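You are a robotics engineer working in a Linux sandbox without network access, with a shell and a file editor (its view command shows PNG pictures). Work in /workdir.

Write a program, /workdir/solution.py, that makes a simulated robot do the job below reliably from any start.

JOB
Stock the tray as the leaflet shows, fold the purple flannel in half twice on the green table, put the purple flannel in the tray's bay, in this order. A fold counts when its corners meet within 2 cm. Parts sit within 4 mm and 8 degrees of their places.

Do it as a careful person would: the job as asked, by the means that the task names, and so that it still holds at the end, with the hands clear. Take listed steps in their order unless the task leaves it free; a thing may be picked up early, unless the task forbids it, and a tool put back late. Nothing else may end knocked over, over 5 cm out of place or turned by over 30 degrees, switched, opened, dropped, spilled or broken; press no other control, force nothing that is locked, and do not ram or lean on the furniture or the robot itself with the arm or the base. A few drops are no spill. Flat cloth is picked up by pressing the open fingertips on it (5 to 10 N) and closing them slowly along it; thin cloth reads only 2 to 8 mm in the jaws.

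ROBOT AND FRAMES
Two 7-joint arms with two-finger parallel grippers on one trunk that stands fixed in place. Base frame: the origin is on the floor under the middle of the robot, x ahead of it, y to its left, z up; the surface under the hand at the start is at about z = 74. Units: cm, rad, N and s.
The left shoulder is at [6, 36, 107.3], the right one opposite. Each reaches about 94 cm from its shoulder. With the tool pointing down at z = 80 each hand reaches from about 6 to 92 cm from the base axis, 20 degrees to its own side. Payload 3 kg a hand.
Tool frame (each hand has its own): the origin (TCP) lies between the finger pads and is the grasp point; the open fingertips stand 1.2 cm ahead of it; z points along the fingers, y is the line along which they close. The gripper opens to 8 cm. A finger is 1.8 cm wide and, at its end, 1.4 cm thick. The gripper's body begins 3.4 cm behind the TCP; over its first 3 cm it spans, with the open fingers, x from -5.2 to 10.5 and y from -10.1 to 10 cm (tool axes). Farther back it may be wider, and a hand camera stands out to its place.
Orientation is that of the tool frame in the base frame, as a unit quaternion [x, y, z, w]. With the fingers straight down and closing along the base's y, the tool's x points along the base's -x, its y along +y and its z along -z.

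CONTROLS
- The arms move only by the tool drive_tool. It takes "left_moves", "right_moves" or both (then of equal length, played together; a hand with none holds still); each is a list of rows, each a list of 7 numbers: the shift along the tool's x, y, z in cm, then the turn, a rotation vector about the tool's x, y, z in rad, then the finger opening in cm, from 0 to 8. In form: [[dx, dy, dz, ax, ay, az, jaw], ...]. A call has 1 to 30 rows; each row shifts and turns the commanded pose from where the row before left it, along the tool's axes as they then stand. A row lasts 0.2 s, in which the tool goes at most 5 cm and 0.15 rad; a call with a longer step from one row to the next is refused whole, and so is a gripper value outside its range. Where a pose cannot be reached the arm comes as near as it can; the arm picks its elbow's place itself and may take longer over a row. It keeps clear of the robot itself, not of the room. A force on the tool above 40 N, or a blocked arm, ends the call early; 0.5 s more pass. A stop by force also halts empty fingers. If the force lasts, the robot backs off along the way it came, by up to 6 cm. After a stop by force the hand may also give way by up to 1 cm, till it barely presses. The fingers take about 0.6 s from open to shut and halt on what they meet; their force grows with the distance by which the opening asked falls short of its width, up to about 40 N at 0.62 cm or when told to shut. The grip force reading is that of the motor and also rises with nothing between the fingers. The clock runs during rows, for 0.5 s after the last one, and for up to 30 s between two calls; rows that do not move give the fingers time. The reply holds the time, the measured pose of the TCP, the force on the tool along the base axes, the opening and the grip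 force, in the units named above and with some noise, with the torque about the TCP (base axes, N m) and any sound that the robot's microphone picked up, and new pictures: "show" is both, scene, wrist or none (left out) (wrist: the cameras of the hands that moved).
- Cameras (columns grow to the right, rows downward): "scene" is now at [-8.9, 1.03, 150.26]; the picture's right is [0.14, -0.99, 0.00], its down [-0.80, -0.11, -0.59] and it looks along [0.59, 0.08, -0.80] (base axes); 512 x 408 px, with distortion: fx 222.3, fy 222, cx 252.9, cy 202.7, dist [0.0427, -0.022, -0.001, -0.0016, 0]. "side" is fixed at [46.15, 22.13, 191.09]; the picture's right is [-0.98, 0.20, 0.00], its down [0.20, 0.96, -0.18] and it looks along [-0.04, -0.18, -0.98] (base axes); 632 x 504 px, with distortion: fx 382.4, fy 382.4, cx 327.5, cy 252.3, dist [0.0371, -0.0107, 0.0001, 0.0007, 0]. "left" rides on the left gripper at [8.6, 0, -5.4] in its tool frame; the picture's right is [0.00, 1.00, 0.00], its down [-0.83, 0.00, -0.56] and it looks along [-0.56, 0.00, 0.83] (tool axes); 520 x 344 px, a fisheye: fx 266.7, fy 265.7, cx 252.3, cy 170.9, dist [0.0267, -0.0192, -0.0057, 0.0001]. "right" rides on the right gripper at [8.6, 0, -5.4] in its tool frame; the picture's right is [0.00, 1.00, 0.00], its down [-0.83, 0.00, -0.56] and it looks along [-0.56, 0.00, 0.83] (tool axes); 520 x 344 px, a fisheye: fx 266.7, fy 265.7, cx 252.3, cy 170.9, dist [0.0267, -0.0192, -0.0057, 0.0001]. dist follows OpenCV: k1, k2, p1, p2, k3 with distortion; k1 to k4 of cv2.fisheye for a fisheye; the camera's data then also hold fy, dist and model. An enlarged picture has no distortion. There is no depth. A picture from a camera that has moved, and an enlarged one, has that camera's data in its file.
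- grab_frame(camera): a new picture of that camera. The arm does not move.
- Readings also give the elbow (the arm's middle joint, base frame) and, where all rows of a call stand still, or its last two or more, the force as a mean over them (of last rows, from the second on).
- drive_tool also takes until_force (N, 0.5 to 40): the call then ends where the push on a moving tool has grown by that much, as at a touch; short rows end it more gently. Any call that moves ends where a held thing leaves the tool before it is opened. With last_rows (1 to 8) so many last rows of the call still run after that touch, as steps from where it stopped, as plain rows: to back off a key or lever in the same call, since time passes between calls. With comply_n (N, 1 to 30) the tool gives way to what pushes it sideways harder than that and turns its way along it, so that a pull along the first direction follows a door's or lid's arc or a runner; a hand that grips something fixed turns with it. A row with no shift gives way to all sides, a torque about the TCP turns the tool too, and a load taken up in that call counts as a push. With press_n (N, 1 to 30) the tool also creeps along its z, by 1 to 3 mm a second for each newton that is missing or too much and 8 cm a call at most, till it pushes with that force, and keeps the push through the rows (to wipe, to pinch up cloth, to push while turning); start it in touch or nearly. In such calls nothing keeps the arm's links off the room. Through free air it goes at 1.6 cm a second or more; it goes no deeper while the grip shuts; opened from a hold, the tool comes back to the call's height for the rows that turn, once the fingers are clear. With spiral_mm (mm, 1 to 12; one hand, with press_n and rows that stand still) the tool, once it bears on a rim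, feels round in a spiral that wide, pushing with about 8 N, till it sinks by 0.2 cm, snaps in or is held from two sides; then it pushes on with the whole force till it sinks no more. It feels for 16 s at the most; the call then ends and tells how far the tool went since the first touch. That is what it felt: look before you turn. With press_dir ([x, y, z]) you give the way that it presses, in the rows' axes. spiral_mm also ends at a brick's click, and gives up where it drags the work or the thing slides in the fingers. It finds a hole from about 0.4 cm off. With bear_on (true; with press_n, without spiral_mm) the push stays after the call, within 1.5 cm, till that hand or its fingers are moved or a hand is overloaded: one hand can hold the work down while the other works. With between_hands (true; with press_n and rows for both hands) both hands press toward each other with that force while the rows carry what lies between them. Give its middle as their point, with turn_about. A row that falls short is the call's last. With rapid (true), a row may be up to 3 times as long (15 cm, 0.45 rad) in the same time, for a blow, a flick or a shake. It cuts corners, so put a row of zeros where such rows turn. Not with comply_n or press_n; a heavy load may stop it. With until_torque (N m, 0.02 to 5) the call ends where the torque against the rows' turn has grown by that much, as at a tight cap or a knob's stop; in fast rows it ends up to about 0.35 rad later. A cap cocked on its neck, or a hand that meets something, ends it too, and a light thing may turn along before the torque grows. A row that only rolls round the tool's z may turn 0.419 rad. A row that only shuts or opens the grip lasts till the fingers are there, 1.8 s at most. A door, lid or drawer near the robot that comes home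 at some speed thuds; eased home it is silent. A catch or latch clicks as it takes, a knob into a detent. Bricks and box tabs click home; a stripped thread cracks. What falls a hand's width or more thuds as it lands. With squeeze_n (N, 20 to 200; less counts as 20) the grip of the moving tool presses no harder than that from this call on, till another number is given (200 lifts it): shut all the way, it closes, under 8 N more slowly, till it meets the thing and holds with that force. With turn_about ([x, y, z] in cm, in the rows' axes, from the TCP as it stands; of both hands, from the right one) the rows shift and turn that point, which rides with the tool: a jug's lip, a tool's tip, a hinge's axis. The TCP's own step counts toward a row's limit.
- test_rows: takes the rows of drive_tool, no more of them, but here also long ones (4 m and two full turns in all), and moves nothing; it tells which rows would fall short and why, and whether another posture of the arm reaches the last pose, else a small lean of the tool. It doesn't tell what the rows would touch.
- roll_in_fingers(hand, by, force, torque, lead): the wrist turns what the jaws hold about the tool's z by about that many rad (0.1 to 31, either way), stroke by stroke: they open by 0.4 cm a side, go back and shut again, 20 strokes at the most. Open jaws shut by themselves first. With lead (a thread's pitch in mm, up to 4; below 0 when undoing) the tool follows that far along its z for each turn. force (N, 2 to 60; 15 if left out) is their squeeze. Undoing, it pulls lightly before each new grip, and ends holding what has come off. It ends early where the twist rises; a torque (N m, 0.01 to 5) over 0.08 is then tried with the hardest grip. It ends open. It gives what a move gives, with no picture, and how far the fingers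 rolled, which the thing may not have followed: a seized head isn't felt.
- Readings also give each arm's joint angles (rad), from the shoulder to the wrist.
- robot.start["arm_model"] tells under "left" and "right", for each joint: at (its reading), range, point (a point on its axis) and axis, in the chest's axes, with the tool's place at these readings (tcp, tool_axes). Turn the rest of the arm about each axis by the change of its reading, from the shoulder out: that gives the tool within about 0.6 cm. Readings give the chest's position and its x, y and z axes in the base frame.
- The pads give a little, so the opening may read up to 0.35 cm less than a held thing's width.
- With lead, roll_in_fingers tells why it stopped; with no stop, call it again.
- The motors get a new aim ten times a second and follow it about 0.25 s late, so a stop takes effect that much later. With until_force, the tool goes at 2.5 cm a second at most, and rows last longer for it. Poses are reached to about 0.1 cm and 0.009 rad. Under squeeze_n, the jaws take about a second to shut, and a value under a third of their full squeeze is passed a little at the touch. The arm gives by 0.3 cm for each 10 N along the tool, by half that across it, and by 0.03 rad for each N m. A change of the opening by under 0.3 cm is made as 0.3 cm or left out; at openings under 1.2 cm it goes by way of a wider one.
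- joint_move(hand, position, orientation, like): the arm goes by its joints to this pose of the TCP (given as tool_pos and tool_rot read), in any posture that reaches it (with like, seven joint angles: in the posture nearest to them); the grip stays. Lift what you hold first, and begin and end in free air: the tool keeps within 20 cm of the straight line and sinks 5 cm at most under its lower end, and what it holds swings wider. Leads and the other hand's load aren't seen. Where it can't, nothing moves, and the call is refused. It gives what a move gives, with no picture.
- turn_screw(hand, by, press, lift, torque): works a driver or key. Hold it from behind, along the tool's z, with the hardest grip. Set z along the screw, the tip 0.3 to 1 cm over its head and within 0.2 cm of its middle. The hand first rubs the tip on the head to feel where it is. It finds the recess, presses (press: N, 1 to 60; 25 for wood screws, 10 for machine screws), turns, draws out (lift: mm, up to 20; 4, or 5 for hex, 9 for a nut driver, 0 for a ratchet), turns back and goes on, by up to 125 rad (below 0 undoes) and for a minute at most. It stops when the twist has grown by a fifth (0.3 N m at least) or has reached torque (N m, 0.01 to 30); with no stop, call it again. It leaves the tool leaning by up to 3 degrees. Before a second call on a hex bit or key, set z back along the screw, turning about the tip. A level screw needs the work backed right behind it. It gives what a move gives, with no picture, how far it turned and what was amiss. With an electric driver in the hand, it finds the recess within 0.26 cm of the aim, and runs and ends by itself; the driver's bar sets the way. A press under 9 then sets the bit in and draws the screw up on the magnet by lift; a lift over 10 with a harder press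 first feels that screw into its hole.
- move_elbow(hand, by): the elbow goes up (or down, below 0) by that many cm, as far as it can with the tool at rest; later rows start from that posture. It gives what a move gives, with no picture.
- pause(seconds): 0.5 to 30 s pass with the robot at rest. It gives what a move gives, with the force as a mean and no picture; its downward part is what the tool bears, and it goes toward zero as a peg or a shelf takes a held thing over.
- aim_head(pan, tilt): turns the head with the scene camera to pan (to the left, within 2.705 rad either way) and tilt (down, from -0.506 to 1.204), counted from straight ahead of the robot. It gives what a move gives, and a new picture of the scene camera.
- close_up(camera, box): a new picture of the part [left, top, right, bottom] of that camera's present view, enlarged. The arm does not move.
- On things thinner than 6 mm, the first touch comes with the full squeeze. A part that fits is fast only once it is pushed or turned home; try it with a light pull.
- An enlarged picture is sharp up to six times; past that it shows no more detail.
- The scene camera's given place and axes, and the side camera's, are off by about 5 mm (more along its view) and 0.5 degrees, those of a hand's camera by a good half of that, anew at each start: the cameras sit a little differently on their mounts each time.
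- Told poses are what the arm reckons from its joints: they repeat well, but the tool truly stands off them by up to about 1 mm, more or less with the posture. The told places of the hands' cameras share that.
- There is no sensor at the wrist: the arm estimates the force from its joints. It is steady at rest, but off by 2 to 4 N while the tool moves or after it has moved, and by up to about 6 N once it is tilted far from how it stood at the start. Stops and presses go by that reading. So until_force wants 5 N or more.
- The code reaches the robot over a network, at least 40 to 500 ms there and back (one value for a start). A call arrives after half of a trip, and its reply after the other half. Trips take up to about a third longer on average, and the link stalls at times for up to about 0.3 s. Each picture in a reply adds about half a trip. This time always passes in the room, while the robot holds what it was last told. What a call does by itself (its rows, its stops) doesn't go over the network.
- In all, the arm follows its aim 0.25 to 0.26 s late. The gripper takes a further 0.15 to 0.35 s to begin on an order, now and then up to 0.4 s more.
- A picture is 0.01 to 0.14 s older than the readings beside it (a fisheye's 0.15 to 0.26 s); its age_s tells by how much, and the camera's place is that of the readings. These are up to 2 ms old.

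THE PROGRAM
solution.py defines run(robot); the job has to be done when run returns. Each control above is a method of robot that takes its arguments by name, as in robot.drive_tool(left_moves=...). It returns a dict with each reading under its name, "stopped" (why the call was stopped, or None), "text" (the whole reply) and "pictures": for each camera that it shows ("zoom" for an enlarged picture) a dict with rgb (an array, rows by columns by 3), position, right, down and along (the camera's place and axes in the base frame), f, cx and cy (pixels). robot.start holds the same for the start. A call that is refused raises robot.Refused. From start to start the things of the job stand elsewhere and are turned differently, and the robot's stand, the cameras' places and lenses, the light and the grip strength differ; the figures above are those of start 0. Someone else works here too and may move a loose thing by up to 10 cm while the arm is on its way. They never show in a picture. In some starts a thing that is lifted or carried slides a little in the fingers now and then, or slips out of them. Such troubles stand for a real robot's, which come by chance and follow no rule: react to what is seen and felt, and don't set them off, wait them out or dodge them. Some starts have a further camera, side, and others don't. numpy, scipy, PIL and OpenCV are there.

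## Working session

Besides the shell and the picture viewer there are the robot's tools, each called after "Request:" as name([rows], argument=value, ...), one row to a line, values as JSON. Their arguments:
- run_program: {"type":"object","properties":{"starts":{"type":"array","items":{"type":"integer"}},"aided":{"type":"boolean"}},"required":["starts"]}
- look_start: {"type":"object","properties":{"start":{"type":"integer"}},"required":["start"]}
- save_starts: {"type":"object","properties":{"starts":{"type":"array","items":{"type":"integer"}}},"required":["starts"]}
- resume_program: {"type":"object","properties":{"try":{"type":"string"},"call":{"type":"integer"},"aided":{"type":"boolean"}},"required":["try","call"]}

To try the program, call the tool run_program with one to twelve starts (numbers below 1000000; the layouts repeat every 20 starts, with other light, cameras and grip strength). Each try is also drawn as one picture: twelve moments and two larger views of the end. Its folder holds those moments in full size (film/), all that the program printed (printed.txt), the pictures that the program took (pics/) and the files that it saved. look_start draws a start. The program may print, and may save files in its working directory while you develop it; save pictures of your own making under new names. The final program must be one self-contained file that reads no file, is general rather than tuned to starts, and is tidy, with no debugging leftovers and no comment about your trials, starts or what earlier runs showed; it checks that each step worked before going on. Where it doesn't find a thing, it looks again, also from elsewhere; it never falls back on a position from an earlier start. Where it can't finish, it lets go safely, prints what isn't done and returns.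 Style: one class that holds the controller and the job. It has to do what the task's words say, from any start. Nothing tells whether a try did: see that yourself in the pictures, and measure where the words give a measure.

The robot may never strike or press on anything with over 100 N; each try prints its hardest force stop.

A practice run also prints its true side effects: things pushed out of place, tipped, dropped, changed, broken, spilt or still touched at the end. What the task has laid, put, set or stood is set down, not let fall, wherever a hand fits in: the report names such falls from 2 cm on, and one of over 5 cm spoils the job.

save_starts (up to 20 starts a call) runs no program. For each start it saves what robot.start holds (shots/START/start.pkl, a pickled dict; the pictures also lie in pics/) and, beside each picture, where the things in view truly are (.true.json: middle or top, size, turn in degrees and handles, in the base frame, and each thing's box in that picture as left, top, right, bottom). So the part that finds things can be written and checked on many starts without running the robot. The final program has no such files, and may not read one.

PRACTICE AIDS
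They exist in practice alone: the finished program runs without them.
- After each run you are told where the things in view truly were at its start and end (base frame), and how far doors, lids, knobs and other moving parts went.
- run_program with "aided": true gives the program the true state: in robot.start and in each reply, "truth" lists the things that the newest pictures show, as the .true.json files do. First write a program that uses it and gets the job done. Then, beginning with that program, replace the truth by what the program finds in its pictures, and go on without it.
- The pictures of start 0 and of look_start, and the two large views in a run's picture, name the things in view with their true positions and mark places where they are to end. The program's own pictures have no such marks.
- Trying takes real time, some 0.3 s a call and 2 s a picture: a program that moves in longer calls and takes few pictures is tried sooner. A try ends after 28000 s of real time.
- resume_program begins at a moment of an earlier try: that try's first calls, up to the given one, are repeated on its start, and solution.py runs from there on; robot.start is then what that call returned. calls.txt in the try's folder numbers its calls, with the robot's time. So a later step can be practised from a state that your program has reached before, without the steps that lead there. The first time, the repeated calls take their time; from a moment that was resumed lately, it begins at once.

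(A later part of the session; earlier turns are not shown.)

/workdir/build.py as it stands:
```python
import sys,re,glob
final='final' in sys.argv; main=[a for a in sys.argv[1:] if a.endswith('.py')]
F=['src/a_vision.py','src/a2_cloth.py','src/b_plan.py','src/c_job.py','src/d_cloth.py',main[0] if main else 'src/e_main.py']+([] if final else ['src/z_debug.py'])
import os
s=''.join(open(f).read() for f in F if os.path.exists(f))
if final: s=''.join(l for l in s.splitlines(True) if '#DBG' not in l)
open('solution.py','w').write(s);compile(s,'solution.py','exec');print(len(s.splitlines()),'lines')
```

```bash
cd /workdir; wc -l src/*.py m_exp.py build.py; cat src/c_job.py
```

```text
   113 src/a2_cloth.py
   572 src/a_vision.py
    98 src/b_plan.py
   674 src/c_job.py
   320 src/d_cloth.py
     9 src/e_main.py
    43 src/z_debug.py
    65 m_exp.py
     7 build.py
  1901 total


# ---------------------------------------------------------------- the controller and the job

class WelcomeTrayJob:
    """Moves both arms, keeps track of what the cameras have shown, and does the job step by step."""

    def __init__(self, robot):
        self.robot = robot
        self.reading = robot.start
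        self.jaw = dict.fromkeys(SHOULDERS, 8.0)
        self.mounts = {camera: np.zeros(6) for camera in ('scene', 'left', 'right')}
        self.scene = self.tray = self.leaflet = self.order = None
        self.parts = {}
        self.votes = {}
        self.tries = dict.fromkeys(SHAPES, 0)
        self.stocked = set()
        self.spare_spots = []
        self.front = self.right = self.flannel = None
        self.dragged = SimpleNamespace(tip=np.zeros(2), inward=np.zeros(2))
        self.area = self.idle = 0
        self.laid = False
        self.random = np.random.default_rng(0)
        self.folds = 0
        self.fold_yaw = 0

    # ------------------------------------------------------------ moving

    def tool(self, hand):
        X = pose(self.reading[hand + '_tool_pos'])
        X[:3, :3] = Rotation.from_quat(self.reading[hand + '_tool_rot']).as_matrix()
        return X

    def gap(self, hand):
        return self.reading[hand + '_finger_gap']

    def rows(self, paths, step, turn=8.2):
        """Rows for paths given as {hand: [(pose, opening), ...]}, all of one length and played together."""
        now = {hand: self.tool(hand) for hand in paths}
        rows = {hand: [] for hand in paths}
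        for stage in zip(*paths.values()):
            ways = [apart(now[hand], X) for hand, (X, _) in zip(paths, stage)]
            count = int(max(max(far / step, angle / turn) for far, angle in ways)) + 1
            for hand, (X, opening) in zip(paths, stage):
                shift = now[hand][:3, :3].T @ (X[:3, 3] - now[hand][:3, 3]) / count
                spin = Rotation.from_matrix(now[hand][:3, :3].T @ X[:3, :3]).as_rotvec() / count
                rows[hand] += [[*Rotation.from_rotvec(-i * spin).apply(shift), *spin, opening] for i in range(count)]
                now[hand] = X
        return {hand: np.array(rows[hand]).tolist() for hand in rows}

    def drive(self, paths, step=4.5, rest=1, **options):
        """Plays the paths; tells whether all hands got to their ends without a stop."""
        rows = self.rows(paths, step)
        way = max(apart(self.tool(hand), path[-1][0])[0] for hand, path in paths.items())
        for hand, path in paths.items():
            self.jaw[hand] = float(path[-1][1])
            rows[hand] += [[0.0] * 6 + [self.jaw[hand]]] * rest
        for first in range(0, len(rows[hand]), 30):
            self.reading = self.robot.drive_tool(
                **{hand + '_moves': rows[hand][first:first + 30] for hand in rows}, **options)
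            if self.reading['stopped']:
                if 'as was asked' not in self.reading['stopped']: log('  STOP', self.reading['stopped'][:110])  #DBG
                return False
        misses = np.array([apart(self.tool(hand), path[-1][0]) for hand, path in paths.items()])
        if not (misses < (0.6 + 0.02 * way, 4)).all(): log('  SHORT', misses.ravel(), [p[-1][0][:3, 3] for p in paths.values()])  #DBG
        return bool((misses < (0.6 + 0.02 * way, 4)).all())

    def move(self, hand, poses, opening=None, **options):
        opening = self.jaw[hand] if opening is None else opening
        return self.drive({hand: [(X, opening) for X in poses]}, **options)

    def grip(self, hand, opening):
        self.jaw[hand] = opening
        self.reading = self.robot.drive_tool(**{hand + '_moves': [[0.0] * 6 + [opening]] * 2})

    def way_to(self, hand, end):
        """A route on which the hand passes over all the things."""
        start = self.tool(hand)
        body = corners_of(hand_boxes(np.eye(4), 8))
        height = OVER_PARTS - min((body @ X[2, :3]).min() for X in route(hand, start, end, 0))
        for extra in (0, 5, 10, 15, 20):
            poses = route(hand, start, end, height + extra)
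            if self.leaflet is None or min(box_distance(box, apply(self.leaflet, LEAFLET_SKIN)).min()
                                           for X in poses[:-1] for box in hand_boxes(X, 8)[-3:]) > 1:
                break
        return poses

    def travel(self, hand, end, opening=None):
        poses = self.way_to(hand, end)
        opening = self.jaw[hand] if opening is None else opening
        if self.drive({hand: [(poses[0], self.jaw[hand])] + [(X, opening) for X in poses[1:]]}, rest=2):
            return True
        if self.reading['stopped']:
            return False
        self.untangle(hand, poses[-2])
        return self.move(hand, [end], opening, rest=2)

    def carry(self, shape, held, end):
        """Brings the part in the left hand to the end pose, a little above whatever lies under its way."""
        obstacles, poses = self.obstacles(), route('left', self.tool('left'), end @ inv(held), 0)
        floor = TABLE + 2 if len(self.parts) == len(SHAPES) - 1 else OVER_PARTS
        heights = []
        for X in poses[:-1]:
            boxes = hand_boxes(X, self.gap('left')) + [(X @ held, shape.low, shape.high)]
            near = np.vstack([obstacles[norm(obstacles[:, :2] - X[:2, 3], axis=1) < 26], (0, 0, 0)])
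            lifts = floor - corners_of(boxes)[:, 2].min() + np.arange(14)
            heights.append(X[2, 3] + next((lift for lift in lifts if min(
                box_distance(box, near - lift * UP).min() for box in boxes) > 1.6), lifts[-1]))
        heights = np.maximum(maximum_filter1d(heights, 3), [self.tool('left')[2, 3]] + [0] * (len(heights) - 1))
        over = [raised(X, z - X[2, 3]) for X, z in zip(poses, heights)]
        if not self.move('left', over + poses[-1:], step=3.5, rest=2) and not self.reading['stopped']:
            self.move('left', [raised(self.tool('left'), 15)])
            self.untangle('left', raised(poses[-1], 15))
            self.move('left', poses[-1:], rest=2)

    def untangle(self, hand, X):
        """Goes by the joints to a pose in free air that the rows didn't reach, with the elbow up."""
        side = np.sign(SHOULDERS[hand][1])
        azimuth, roll = np.radians([heading(X[:3, 3] - SHOULDERS[hand]), wrist_roll(hand, X)])
        like = [-side * azimuth, 0.3, 0, 2, 0, 1.2, side * roll]
        log('  untangle', hand, self.reading[hand + '_joint angles'], np.round(like, 2))  #DBG
        try:
            self.reading = self.robot.joint_move(hand=hand, position=X[:3, 3].tolist(), like=list(map(float, like)),
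                                                 orientation=Rotation.from_matrix(X[:3, :3]).as_quat().tolist())
        except self.robot.Refused:
            pass

    def park(self, *hands):
        for hand in hands or SHOULDERS:
            if apart(self.tool(hand), PARKED[hand])[0] > 2:
                self.travel(hand, PARKED[hand], 8)

    # ------------------------------------------------------------ looking

    def view_of(self, camera, picture):
        boxes = [box for hand in SHOULDERS
                 for box in hand_boxes(self.tool(hand), self.gap(hand))[:7 if hand == camera else None]]
        if self.leaflet is not None:
            boxes.append((self.leaflet @ FACE, (-1.5, -FACE_HALF - 2, -2), (6, FACE_HALF + 2, FACE_HEIGHT + 1.5)))
        return make_view(picture, self.mounts[camera], boxes)

    def look(self, camera):
        reply = self.robot.grab_frame(camera=camera)
        note(self, reply)  #DBG
        return self.view_of(camera, reply['pictures'][camera])

    def look_closer(self, camera, view, points):
        """An enlarged picture of the part of the camera's present view that holds the points."""
        pixels = project(view, points)
        size = np.array(view.rgb.shape[1::-1])
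        half = np.clip((np.ptp(pixels, axis=0) / size).max() / 2, 0.09, 0.5) * size
        centre = np.clip((pixels.min(0) + pixels.max(0)) / 2, half, size - half)
        reply = self.robot.close_up(camera=camera, box=[int(edge) for edge in (*(centre - half), *(centre + half))])
        return self.view_of(camera, reply['pictures']['zoom'])

    def viewpoint(self, target, yaw, distance, pitch=0, above=0):
        """The pose from which a hand's camera has the target at that distance and angle above its axis."""
        X = hand_pose((0, 0, 0), yaw, pitch * bearing(yaw))
        across, ahead = distance * bearing(124 - above)
        return pose(target - apply(X, (8.6 + across, 0, ahead - 5.4))) @ X

    def look_down(self, hand, target, distance, turn=0, above=0):
        """Views the target as steeply as the hand's reach allows."""
        yaw = heading(target - SHOULDERS[hand]) + turn
        poses = [self.viewpoint(target, yaw, distance, pitch, above) for pitch in (-22, -12, 0, 12)]
        self.travel(hand, max(poses, key=lambda X: min(reach_margin(hand, X), 1.5)), 8)
        return self.look(hand)

    def obstacles(self, *but):
        """Points all over the things on the table."""
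        return np.vstack([apply(self.leaflet, LEAFLET_SKIN), apply(self.tray, TRAY_SKIN)]
                         + [apply(X, SHAPES[name].skin) for name, X in self.parts.items() if name not in but])

    def part_boxes(self, but=None):
        """What may hide the given part or, without one, the tray."""
        boxes = [(X, SHAPES[name].low, SHAPES[name].high) for name, X in self.parts.items() if name != but]
        return boxes + [(self.tray, *block) for block in TRAY_BLOCKS if but]

    def ground(self, name, xy):
        """The height of what a part with its middle over xy rests on."""
        x, y, _ = apply(inv(self.tray), at(xy, 0))
        if abs(x) > 11 or abs(y) > 18:
            return TABLE
        if name == 'soap' and 'dish' in self.parts and norm(xy[:2] - self.parts['dish'][:2, 3]) < 1.5:
            return self.parts['dish'][2, 3] + 0.5
        sockets = HOLES if name in BOTTLES else [TUMBLER_HOLE] if name == 'tumbler' else [RECESS]
        if y < 3 or norm(np.array(sockets) - (x, y), axis=1).min() < 0.6:
            return TABLE + FLOOR
        return TABLE + (1.4 if x < 0 and y < 12.4 else DECK)

    def survey(self):
        """Finds the tray, the leaflet and the parts with the head's camera, turning it until they show."""
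        self.park()
        for pan, tilt in ((0.1, 0.88), (0.35, 0.8), (-0.2, 0.8), (0.1, 0.65)):
            self.reading = self.robot.aim_head(pan=pan, tilt=tilt)
            self.scene = self.look('scene')
            tray = find_tray(self.scene)
            if self.order is None:
                self.leaflet = None
                self.scene = self.view_of('scene', self.scene.picture)
                leaflet = find_leaflet(self.scene)
                if leaflet is not None:
                    rim = apply(leaflet, FACE_CORNERS * (1, 1.1, 1.05))
                    self.order = read_leaflet(self.look_closer('scene', self.scene, rim), leaflet)
                    self.leaflet = leaflet
                    self.scene = self.view_of('scene', self.scene.picture)
            if tray is not None and self.order is not None:
                if self.tray is None or apart(tray, self.tray)[0] > 1.5:
                    self.move_tray(tray)
                return
        raise LookupError('the tray or the leaflet was not found')

    def survey_parts(self):
        """Looks over the whole table in enlarged pictures for the parts that aren't in their places yet."""
        self.survey()
        centres = [self.tray[:3, 3] + (-8, y, 0) for y in (27, -5, -37)]
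        views = [self.look_closer('scene', self.scene, centre + grid((-19, 16), (-19, 19), [0]).reshape(-1, 3))
                 for centre in centres]
        for name in set(SHAPES) - self.stocked:
            found = [self.match(view, name, xy) for view, centre in zip(views, centres)
                     for xy in colour_spots(view, name, centre, (34, 28)) if self.on_table(xy)]
            merit, X = max(found, key=lambda match: match[0] - 0.15 * (match[1][2, 3] > TABLE + 0.3), default=(0, None))
            self.parts.pop(name, None)
            self.votes.pop(name, None)
            if merit > 0.5:
                self.parts[name] = X
                log('survey', name, '%.2f' % merit, err(name, X))  #DBG
        around = np.vstack([disc(radius, TABLE) for radius in (1.5, 4)])
        spots = apply(self.tray, at(grid((-19, -10, 0), np.arange(-37, 38, 9.0)).reshape(-1, 2), 0))
        self.spare_spots = [spot for spot in spots if share(self.scene, 'table', around + at(spot, 0)).mean() > 0.8]

    def on_table(self, xy):
        """Whether the table or the tray shows on nearly all sides of the place."""
        around = at(xy, 0) + np.stack([disc(radius, TABLE) for radius in (2.5, 4, 5.5, 7)])
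        ground = sum(share(self.scene, colour, around) for colour in ('table', 'wood', 'flannel'))
        return (ground.max(0) > 0.5).mean() > 0.55

    def match(self, view, name, xy):
        """The merit and the pose of the part if it stands, lies or leans near xy."""
        close = view.picture.get('model') == 'fisheye'
        boxes, z = self.part_boxes(name) if close else (), self.ground(name, xy)
        merit, X = match_part(view, name, xy, z, False, boxes)
        if merit < 0.78 and name != 'dish':
            fallen = match_part(view, name, xy, z, True, boxes)
            if fallen[0] > merit + (0.15 if name == 'soap' else 0.05):
                merit, X = fallen
        if close and 0.4 < merit < 0.85 and self.touches_tray(name, X):
            low = min(self.ground(name, xy + 2.5 * bearing(way)) for way in range(0, 360, 90))
            leaning = match_leaning(view, name, X, low, boxes)
            if leaning[0] > max(merit + 0.07, 0.75) and tilt_of(leaning[1]) > UPRIGHT + 2:
                return leaning
        return merit, X

    def touches_tray(self, name, X):
        return (abs(apply(inv(self.tray) @ X, SHAPES[name].skin)[:, :2]) < (11.3, 18.3)).all(1).any()

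    def sight(self, name, view):
        """Finds the part in a hand's view, where it was or else nearby, and notes its pose."""
        shape, before = SHAPES[name], self.parts.get(name)
        near = view.eye if before is None else apply(before, shape.middle)
        merit, X = (0, None) if before is None else fit_part(view, name, before, self.part_boxes(name))
        if before is not None and merit < 0.85:
            merit, X = max((merit, X), self.match(view, name, near[:2]), key=lambda match: match[0])
        if merit < 0.72:
            for xy in colour_spots(view, name, near, (24, 24)):
                merit, X = max((merit, X), self.match(view, name, xy), key=lambda match: match[0])
        if merit < 0.55:
            log('  not seen', name, '%.2f' % merit); dump(self, view, name, X)  #DBG
< truncated lines 280-419 >
... == 'tumbler' else None], turns):
            end = self.release_pose(name, turn) @ grasp.pose
            yaw = abs(yaw_and_lean(inv(self.tray) @ end)[0])
            # A label that is seen from a little to the side shows one of its edges sharply.
            off = abs(yaw - 35) + 50 * (yaw < 20) if name in BOTTLES else yaw if name == 'tumbler' else 0
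            if off < 90:
                cost += self.strain('left', end, grasp.width + 1, obstacles, 0.1) + off / 50
                options.append(SimpleNamespace(cost=cost, grasp=grasp, turn=turn, spot=None))
        if all(option.cost == np.inf for option in options):
            for cost, grasp in picks[:8]:
                cost_there, spot = self.spare_pose(name, grasp, aside)
                options.append(SimpleNamespace(cost=cost + cost_there, grasp=grasp, turn=None, spot=spot))
        return min((option for option in options if option.cost < np.inf), key=lambda option: option.cost, default=None)

    def spare_pose(self, name, grasp, aside=None):
        """The cost and the pose for standing the part on a free spot or, failing that, for laying it there."""
        shape, obstacles, options = SHAPES[name], self.obstacles(name), [(np.inf, None)]
        attitudes = [(0, np.eye(4))]
        if shape.round:
            attitudes.append((20, resting_poses(shape, (0, 0), 0, True)[0]))
        elif name == 'soap':
            attitudes += [(2, pose((0, 0, 0.9), (lean, 0, 0))) for lean in (-35, 35)]
        spots = [(0, apply(self.tray, at(BAY, FLOOR)))] + [(1, spot) for spot in self.spare_spots]
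        spots = [(off_bay, spot) for off_bay, spot in spots if norm(obstacles[:, :2] - spot[:2], axis=1).min() > 7
                 and (aside is None or norm(spot - aside) > 17)]
        for (off_bay, spot), (price, attitude), yaw in itertools.product(spots[:6], attitudes, range(0, 360, 30)):
            X, way = standing(spot, yaw, spot[2]) @ attitude, heading(spot - SHOULDERS['left'])
            if tilt_of(X) > 80:
                cost = 5 * (not off_bay) + abs(wrap(heading(-X[:2, 2]) - way)) / 45
            else:
                cost = off_bay + abs(wrap(yaw_and_lean(X @ grasp.pose)[0] - way)) / 90
            if price + cost < options[-1][0] and tilt_of(X @ grasp.pose) > 95:
                cost += price + self.strain('left', X @ grasp.pose, grasp.width + 1.5, obstacles, 0.5)
                options += [(cost, X)] * int(cost < options[-1][0])
        return options[-1]

    def search_for(self, name):
        """Looks for a missing part with the head, then with the left hand from above the table."""
        self.survey_parts()
        for x, y in itertools.product((-16, 4), (28, 6, -16, -38)):
            if name not in self.parts:
                self.sight(name, self.look_down('left', self.tray[:3, 3] + (x, y, 0), 34))
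        return name in self.parts

    def approach(self, name, aside):
        """Hovers over the part and looks until its pose holds still; returns the plan for it."""
        turns = [-50, 0]
        for attempt in range(8):
            if name not in self.parts and not self.search_for(name):
                return None
            if name in BOTTLES and name not in self.votes and tilt_of(self.parts[name]) < UPRIGHT:
                place = self.parts[name][:3, 3]
                self.parts[name] = standing(place, heading(SHOULDERS['left'] - place), place[2])
            before, plan = self.parts[name], self.plan(name, aside)
            if plan is not None:
                log('  plan', 'cost %.1f pitch %d' % (plan.cost, plan.grasp.pitch), 'yaw %.0f' % yaw_and_lean(before @ plan.grasp.pose)[0], 'spot %s tilt %.0f' % (plan.spot[:3, 3], tilt_of(plan.spot)) if plan.spot is not None else 'place yaw %.0f' % yaw_and_lean(self.release_pose(name, plan.turn) @ plan.grasp.pose)[0])  #DBG
                self.travel('left', hand_at(before, plan.grasp) @ HOVER, plan.grasp.opening)
                view = self.look('left')
            elif turns:
                log('  no plan')  #DBG
                view = self.look_down('left', apply(before, SHAPES[name].middle), 26, turns.pop())
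            else:
                return None
            if not self.sight(name, view):
                del self.parts[name]
                continue
            self.sight_neighbours(name, view)
            if (plan is not None and plan.spot is None and attempt in (1, 2) and name in self.votes
                    and 7 < label_turn(self.votes[name])[1] < 25):
                self.look_at_label(name, plan.grasp)
            elif plan is not None and (plan.spot is None or attempt > 0):
                X = hand_at(self.parts[name], plan.grasp)
                far, angle = apart(self.tool('left'), X @ HOVER)
                if (far < 1.5 and angle < 15 and (plan.spot is not None or tilt_of(self.parts[name]) < UPRIGHT)
                        and self.strain('left', X, plan.grasp.opening, self.obstacles(name)) < np.inf):
                    return plan
        return None

    def look_at_label(self, name, grasp):
        """Looks from further round the bottle, where an edge of the label shows."""
        poses = [self.parts[name] @ pose(turn=(0, 0, turn)) @ grasp.pose @ HOVER for turn in (-35, 35)]
        self.travel('left', max(poses, key=lambda X: reach_margin('left', X)))
        self.sight(name, self.look('left'))

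    def holds(self, grasp):
        return abs(self.gap('left') - grasp.width) < min(0.4, 0.65 * grasp.width)

    def pick(self, name, plan):
        """Lowers the open hand round the part, sees that it rests as planned, and shuts the jaws."""
        grasp, before = plan.grasp, self.parts[name]
        X = hand_at(before, grasp)
        self.move('left', [X @ pose((0, 0, -5.5))], rest=0)
        if self.move('left', [X], step=1, until_force=9):
            view = self.look('left')
            merit, found = self.in_hand(name, view, inv(X) @ before)
            turn = doubt = 0
            if merit > 0.45 and name in self.votes and plan.spot is None:
                self.votes[name] /= 2
                place = at((self.tool('left') @ found)[:2, 3], before[2, 3])
                self.parts[name] = self.turn_by_label(name, view, pose(place))
                turn, doubt = heading((inv(before) @ self.parts[name])[:2, 0]), label_turn(self.votes[name])[1]
                log('  label turn %.0f doubt %.0f' % (turn, doubt), err(name, self.parts[name]))  #DBG
            if merit > 0.45 and (abs(turn) < 18 and doubt < 12 or self.tries[name] > 2):
                self.grip('left', 0)
                log('  grip', self.gap('left'), self.reading['left_grip_force'])  #DBG
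                if self.holds(grasp):
                    plan.held = inv(grasp.pose) @ pose(turn=(0, 0, turn))
                    return True
                self.grip('left', grasp.opening)
        self.move('left', [X @ HOVER])
        return False

    def in_hand(self, name, view, held):
        """How the part sits between the fingers, as a pose in the tool's frame, and the merit of that find."""
        shape, tool = SHAPES[name], self.tool('left')
        lines = part_lines(shape, name in self.votes)
        poses = [tool @ pose(turn=(0, pitch, 0)) @ held for pitch in span(20, 4)]
        shifts = grid(span(0.75, 0.15), [0], np.arange(-0.6, 2, 0.15)).reshape(-1, 3) @ tool[:3, :3].T
        merit, X = search(view, lines, poses, shifts, name, shape.middle)
        fits = []
        for start in (held, inv(tool) @ X):
            def place(x):
                return tool @ pose(x[:3], x[3:]) @ start

            x, support = fit_edges([view], lines, place, (0.2, 0.1, 0.3, 0.3, 2, 4 if shape.round else 0.5), (6, 4, 3, 2))
            fits.append((support, inv(tool) @ place(x)))
        support, found = fits[1] if fits[1][0] > fits[0][0] + 0.08 else fits[0]
        log('  held %.2f %.2f %.2f' % (merit, fits[0][0], fits[1][0]), 'dev', dev(found, held), err(name, tool @ found)); dump(self, view, name, tool @ found)  #DBG
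        return (merit + support) / 2, found

    def seat(self, name, plan):
        """The pose at which the part is let go, and how deep that lies under the rim that it has to pass."""
        if plan.spot is not None:
            return plan.spot, 0
        return self.release_pose(name, plan.turn), {'soap': 0, 'dish': 0.8}.get(name, DECK - FLOOR)

    def line_up(self, name, plan):
        """Carries the part over its seat and looks at both; tells whether it is still held."""
        shape = SHAPES[name]
        for _ in range(3):
            seat, depth = self.seat(name, plan)
            end = raised(seat, depth + 3)
            if apart(self.tool('left') @ plan.held, end)[0] > 3:
                self.carry(shape, plan.held, end)
            else:
                self.move('left', [end @ inv(plan.held)], rest=2)
            if not self.holds(plan.grasp):
                log('  LOST', self.gap('left'))  #DBG
                return False
            view = self.look('left')
            merit, found = self.in_hand(name, view, plan.held)
            plan.held = found if merit > 0.5 else plan.held
            load = [(self.tool('left') @ plan.held, shape.low, shape.high)]
            if plan.spot is None and not self.sight_tray(view, load):
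                self.move('left', [raised(self.tool('left'), 12)], rest=2)
                self.sight_tray(self.look('left'))
            if apart(self.tool('left') @ plan.held, raised(self.seat(name, plan)[0], depth + 3))[0] < 2:
                break
        return True

    def set_down(self, name, plan):
        """Lowers the part until it bears, a little aside where it meets a rim; tells whether it got to its seat."""
        self.parts.pop(name, None)
        for nudge in NUDGES:
            if not (self.line_up(name, plan) if nudge == (0, 0) else self.holds(plan.grasp)):
                return False
            seat, depth = self.seat(name, plan)
            X = seat @ inv(plan.held)
            X = pose(X[:3, :3] @ at(nudge, 0) * (1, 1, 0)) @ X
            dished = name == 'soap' and plan.spot is None
            self.move('left', [raised(X, depth + 0.7)], step=2)
            self.move('left', [raised(X, 0 if dished else -0.35 if depth else -0.8)], step=0.25, until_force=6)
            above = self.tool('left')[2, 3] - X[2, 3]
            log('  down', nudge, 'above %.2f' % above, self.reading['left_ft_force'])  #DBG
            if above < 0.4 or depth == 0:
                self.parts[name] = self.goal(name) if dished else seat
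                return self.holds(plan.grasp)
            self.move('left', [raised(self.tool('left'), 0.8)], step=1, rest=2)
        return False

    def let_go(self, width):
        self.grip('left', min(width + 1.1, 8))
        self.move('left', [self.tool('left') @ HOVER], step=2.5, rest=2)

    def in_place(self, name):
        """Whether the part, as last seen, sits in its place. From above, a label's turn shows only roughly."""
        offset = inv(self.goal(name)) @ self.parts[name]
        turn = 0 if name == 'tumbler' else wrap(heading(offset[:, 0]), 0, 360 if name in BOTTLES else 180)
        doubt = 10 + label_turn(self.votes[name])[1] if name in self.votes else 0
        log('  check', offset[:3, 3], 'turn %.1f doubt %.0f' % (turn, doubt))  #DBG
        return (norm(offset[:3, 3]) < (0.7 if name == 'soap' else 0.4) and abs(turn) < 8 + doubt
                and tilt_of(offset) < UPRIGHT)

    def stock_part(self, name, aside=None):
        """One try at bringing the part to its place, or at least nearer to it."""
        self.tries[name] += 1
        plan = self.approach(name, aside)
        if plan is None and aside is None and name in self.parts and self.tries[name] > 1 and self.make_room(name):
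            plan = self.approach(name, aside)
        if plan is None or not self.pick(name, plan):
            return False
        if not self.set_down(name, plan) and self.holds(plan.grasp):
            plan.spot = self.spare_pose(name, plan.grasp)[1]
            if plan.spot is not None:
                self.set_down(name, plan)
        self.let_go(plan.grasp.width)
        self.votes.pop(name, None)
        if name in self.parts and (name == 'soap' or abs(plan.grasp.pitch) > 60):
            view = self.look_down('left', self.parts[name][:3, 3], 22)
        else:
            view = self.look('left')
        if name in self.parts and plan.spot is None:
            self.sight_tray(view)
        if not self.sight(name, view):
            self.parts.pop(name, None)
            return False
        return self.in_place(name)

    def make_room(self, name):
        """Sets aside the fewest parts that keep the hand from this one; tells whether there were any."""
        place = self.parts[name][:3, 3]
        near = [other for other, X in self.parts.items() if other != name and norm(X[:3, 3] - place) < 19]
        near.sort(key=lambda other: other in self.stocked)
        for blockers in (group for count in range(4) for group in itertools.combinations(near, count)):
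            if self.picks(name, *blockers):
                for other in blockers:
                    log('  aside', other)  #DBG
                    self.stocked.discard(other)
                    self.stock_part(other, place)
                return bool(blockers)
        return False

    def set_up(self):
        """Finds the things and learns how the head's and the left hand's camera sit."""
        stations = ((-55, 22, 0), (0, 30, -15), (0, 18, 0), (55, 22, 0))
        for target in ((0, 11, DECK), (-3, 6, DECK)):
            self.survey()
            if self.calibrate_hand('left', target, stations):
                break
        self.park()
        self.calibrate_head()
        self.survey_parts()

    def stock_tray(self):
        """Takes the leaflet's steps in their order, with several tries for each part."""
        while True:
            steps = [[name for name in step if name not in self.stocked and self.tries[name] < TRIES]
                     for step in (self.order, ['tumbler'], ['dish'], ['soap'] * ('dish' in self.stocked))]
            if not any(steps):
                return
            name = min(next(step for step in steps if step), key=self.tries.get)
            log(name, 't', self.reading['t'])  #DBG
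            if self.stock_part(name):
                self.stocked.add(name)
                self.parts[name] = self.goal(name)

    def check_tray(self):
        """Looks at the stocked parts once more; one that two views show out of its place no longer counts."""
        doubted = set(self.stocked)
        for turn in (0, -45):
            if doubted:
                view = self.look_down('left', apply(self.tray, (0, 11, DECK)), 27, turn)
                self.sight_tray(view)
                self.votes = {}
                doubted = {name for name in doubted if not (self.sight(name, view) and self.in_place(name))}
        self.stocked -= doubted
        self.parts.update({name: self.goal(name) for name in self.stocked})
```

```bash
cd /workdir; sed -n 278,422p src/c_job.py
```

```text
        log('  sight', name, '%.2f' % merit, err(name, X)); dump(self, view, name, X)  #DBG
        return True

    def turn_by_label(self, name, view, X):
        boxes = self.part_boxes(name)
        self.votes[name] = self.votes.get(name, 0) + label_votes(view, X, boxes)
        turn, doubt = label_turn(self.votes[name])
        X = X @ pose(turn=(0, 0, turn))
        if doubt < 12:
            X = fit_flat([view], part_lines(BOTTLE, True), X, (4, 3, 2), (0.2, 0.2, 1.5), boxes)[0]
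        return X

    def sight_neighbours(self, name, view):
        """Sharpens the places of the parts that stand close to the given one."""
        for other, X in list(self.parts.items()):
            if (other != name and other not in self.stocked and tilt_of(X) < UPRIGHT
                    and apart(X, self.parts[name])[0] < 12
                    and in_sight(view, apply(X, SHAPES[other].skin), self.part_boxes(other)).mean() > 0.6):
                merit, found = self.match(view, other, X[:2, 3])
                if merit > 0.72 and tilt_of(found) < UPRIGHT:
                    self.parts[other] = found

    def sight_tray(self, view, boxes=()):
        """Fits the tray anew in a hand's view; the parts in it go along."""
        boxes = self.part_boxes() + list(boxes)
        X, support = fit_flat([view], tray_lines, self.tray, (7, 4, 3, 2), (0.3, 0.3, 1), boxes)
        for turns, shifts in ((span(4, 1), level_shifts(2, 0.15)), (span(20, 2), level_shifts(11, 0.4))):
            if support < 0.8:
                poses = [self.tray @ pose(turn=(0, 0, turn)) for turn in turns]
                start = search(view, tray_lines, poses, shifts, 'wood', (0, 0, DECK), boxes)[1]
                found = fit_flat([view], tray_lines, start, (7, 4, 3, 2), boxes=boxes)
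                X, support = found if found[1] > support + 0.1 else (X, support)
        log('  tray %.2f' % support, err('tray', X)); dump(self, view, 'tray', X)  #DBG
        if support > 0.63:
            self.move_tray(X)
        return support > 0.63

    def move_tray(self, X):
        for name in self.stocked & set(self.parts):
            self.parts[name] = X @ inv(self.tray) @ self.parts[name]
        self.tray = X

    def calibrate(self, camera, views, free_tray):
        """Fits how the camera truly sits on its mount, from views of the tray."""
        mount, tray = self.mounts[camera], self.tray
        before = mount.copy()

        def place(x):
            mount[:] = before + x[:6]
            return tray @ pose(at(x[6:], 0), (0, 0, x[8])) if free_tray else tray

        spread = ([0.5] * 6 if camera == 'scene' else [0.3] * 6) + [1, 1, 2] * free_tray
        x, support = fit_edges(views, tray_lines, place, spread, (9, 6, 4, 3, 2, 2), self.part_boxes())
        self.tray = place(x if support > 0.55 else 0 * x)
        for view in views:
            view.eye = camera_frame(view)[0]
        log('calibrate', camera, mount, '%.2f' % support, err('tray', self.tray))  #DBG
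        return support > 0.55

    def calibrate_hand(self, hand, target, stations):
        """Views the tray from the stations (yaw, distance, pitch) that the hand can get to."""
        views = []
        for station in stations:
            X = self.viewpoint(apply(self.tray, target), *station)
            if self.strain(hand, X, 8, self.obstacles(), 2) < np.inf and self.travel(hand, X, 8):
                views.append(self.look(hand))
                if hand == 'left' and len(views) == 1:
                    self.tray = search(views[0], tray_lines, [self.tray @ pose(turn=(0, 0, turn))
                                                              for turn in span(6, 1)], level_shifts(5, 0.25))[1]
        return len(views) > 1 and self.calibrate(hand, views, hand == 'left')

    def calibrate_head(self):
        """Brings the head's camera into line with where the left hand has seen the tray."""
        view = self.look_closer('scene', self.look('scene'), apply(self.tray, TRAY_SKIN * 1.3))
        seen = search(view, tray_lines, [self.tray], level_shifts(4, 0.15))[1]
        right, down = project(view, seen[:3, 3]) - project(view, self.tray[:3, 3])
        self.mounts['scene'][3:5] += np.degrees((-down, right)) / view.picture['f']
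        self.calibrate('scene', [view], False)

    # ------------------------------------------------------------ stocking the tray

    def strain(self, hand, X, opening, obstacles, least=0.2):
        """A cost for bringing the hand to X along its fingers: infinite if it doesn't fit or can't reach."""
        reach = min(reach_margin(hand, X), reach_margin(hand, X @ HOVER))
        boxes = hand_boxes(X, opening)
        if reach < 0 or corners_of(boxes)[:, 2].min() < TABLE + 0.1:
            return np.inf
        near = obstacles[norm(obstacles - X[:3, 3], axis=1) < 28]
        near = np.vstack([near + back * X[:3, 2] for back in (0, 2.5, 5, 7.5)] + [[(0, 0, 0)]])
        room = np.array([box_distance(box, near).min() for box in boxes])
        if room.min() < least:
            return np.inf
        return 1 / room[:6].min() + 0.3 / room[6:].min() + 1 / (reach + 1)

    def goal(self, name):
        """Where the leaflet wants the part; the bottles' labels face the tray's front."""
        if name in BOTTLES:
            return self.tray @ standing(HOLES[self.order.index(name)], 180, FLOOR)
        if name == 'tumbler':
            return self.tray @ standing(TUMBLER_HOLE, 0, FLOOR)
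        return self.tray @ standing(RECESS, 0, FLOOR + 0.5 * (name == 'soap'))

    def release_pose(self, name, turn):
        """The part's pose when the jaws open. The hand leans away from the bottles to get the soap low enough."""
        if name == 'soap':
            return self.goal(name) @ pose((0.15, 0.2, 3.32 - GRASPS[name][0].pose[2, 3]), (9.5, 0, 0)) @ pose(turn=(0, 0, turn))
        return self.goal(name) @ pose(turn=(0, 0, turn))

    def picks(self, name, *without):
        """The grasps that the left hand can make of the part as it rests now, as (cost, grasp), cheapest first."""
        X, obstacles, picks = self.parts[name], self.obstacles(name, *without), []
        for grasp in GRASPS[name]:
            if (tilt_of(X @ grasp.pose) > 140 and (grasp.width > 1 or tilt_of(X) < UPRIGHT)
                    and (abs((X @ grasp.pose)[2, 1]) < 0.09 or not SHAPES[name].round or tilt_of(X) < 45)):
                Y = hand_at(X, grasp)
                cost = self.strain('left', Y, grasp.opening, obstacles) + abs(grasp.pitch) / 60
                cost += 10 * abs((X @ grasp.pose)[2, 1]) + abs(wrist_roll('left', Y) + 20) / 400
                cost += 2 * (grasp.opening < grasp.width + 1)
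                picks.append((cost + min(apart(self.tool('left'), Y)[1], 30) / 150, grasp))
        return sorted((pick for pick in picks if pick[0] < np.inf), key=lambda pick: pick[0])

    def plan(self, name, aside):
        """A grasp that takes the part to its place or else to a spare spot, where it can be gripped anew.

        aside is None, or the place that the part only has to be taken away from.
        """
        picks, options = self.picks(name), []
        finals = [pick for pick in picks if pick[1].final and aside is None and tilt_of(self.parts[name]) < UPRIGHT]
        turns = range(0, 360, 30) if name == 'tumbler' else (0,) if name in BOTTLES else (0, 180)
        obstacles = self.obstacles(name)
        for (cost, grasp), turn in itertools.product(finals[:4 if name == 'tumbler' else None], turns):
            end = self.release_pose(name, turn) @ grasp.pose
            yaw = abs(yaw_and_lean(inv(self.tray) @ end)[0])
            # A label that is seen from a little to the side shows one of its edges sharply.
            off = abs(yaw - 35) + 50 * (yaw < 20) if name in BOTTLES else yaw if name == 'tumbler' else 0
            if off < 90:
                cost += self.strain('left', end, grasp.width + 1, obstacles, 0.1) + off / 50
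                options.append(SimpleNamespace(cost=cost, grasp=grasp, turn=turn, spot=None))
        if all(option.cost == np.inf for option in options):
            for cost, grasp in picks[:8]:
                cost_there, spot = self.spare_pose(name, grasp, aside)
                options.append(SimpleNamespace(cost=cost + cost_there, grasp=grasp, turn=None, spot=spot))
        return min((option for option in options if option.cost < np.inf), key=lambda option: option.cost, default=None)

    def spare_pose(self, name, grasp, aside=None):
```

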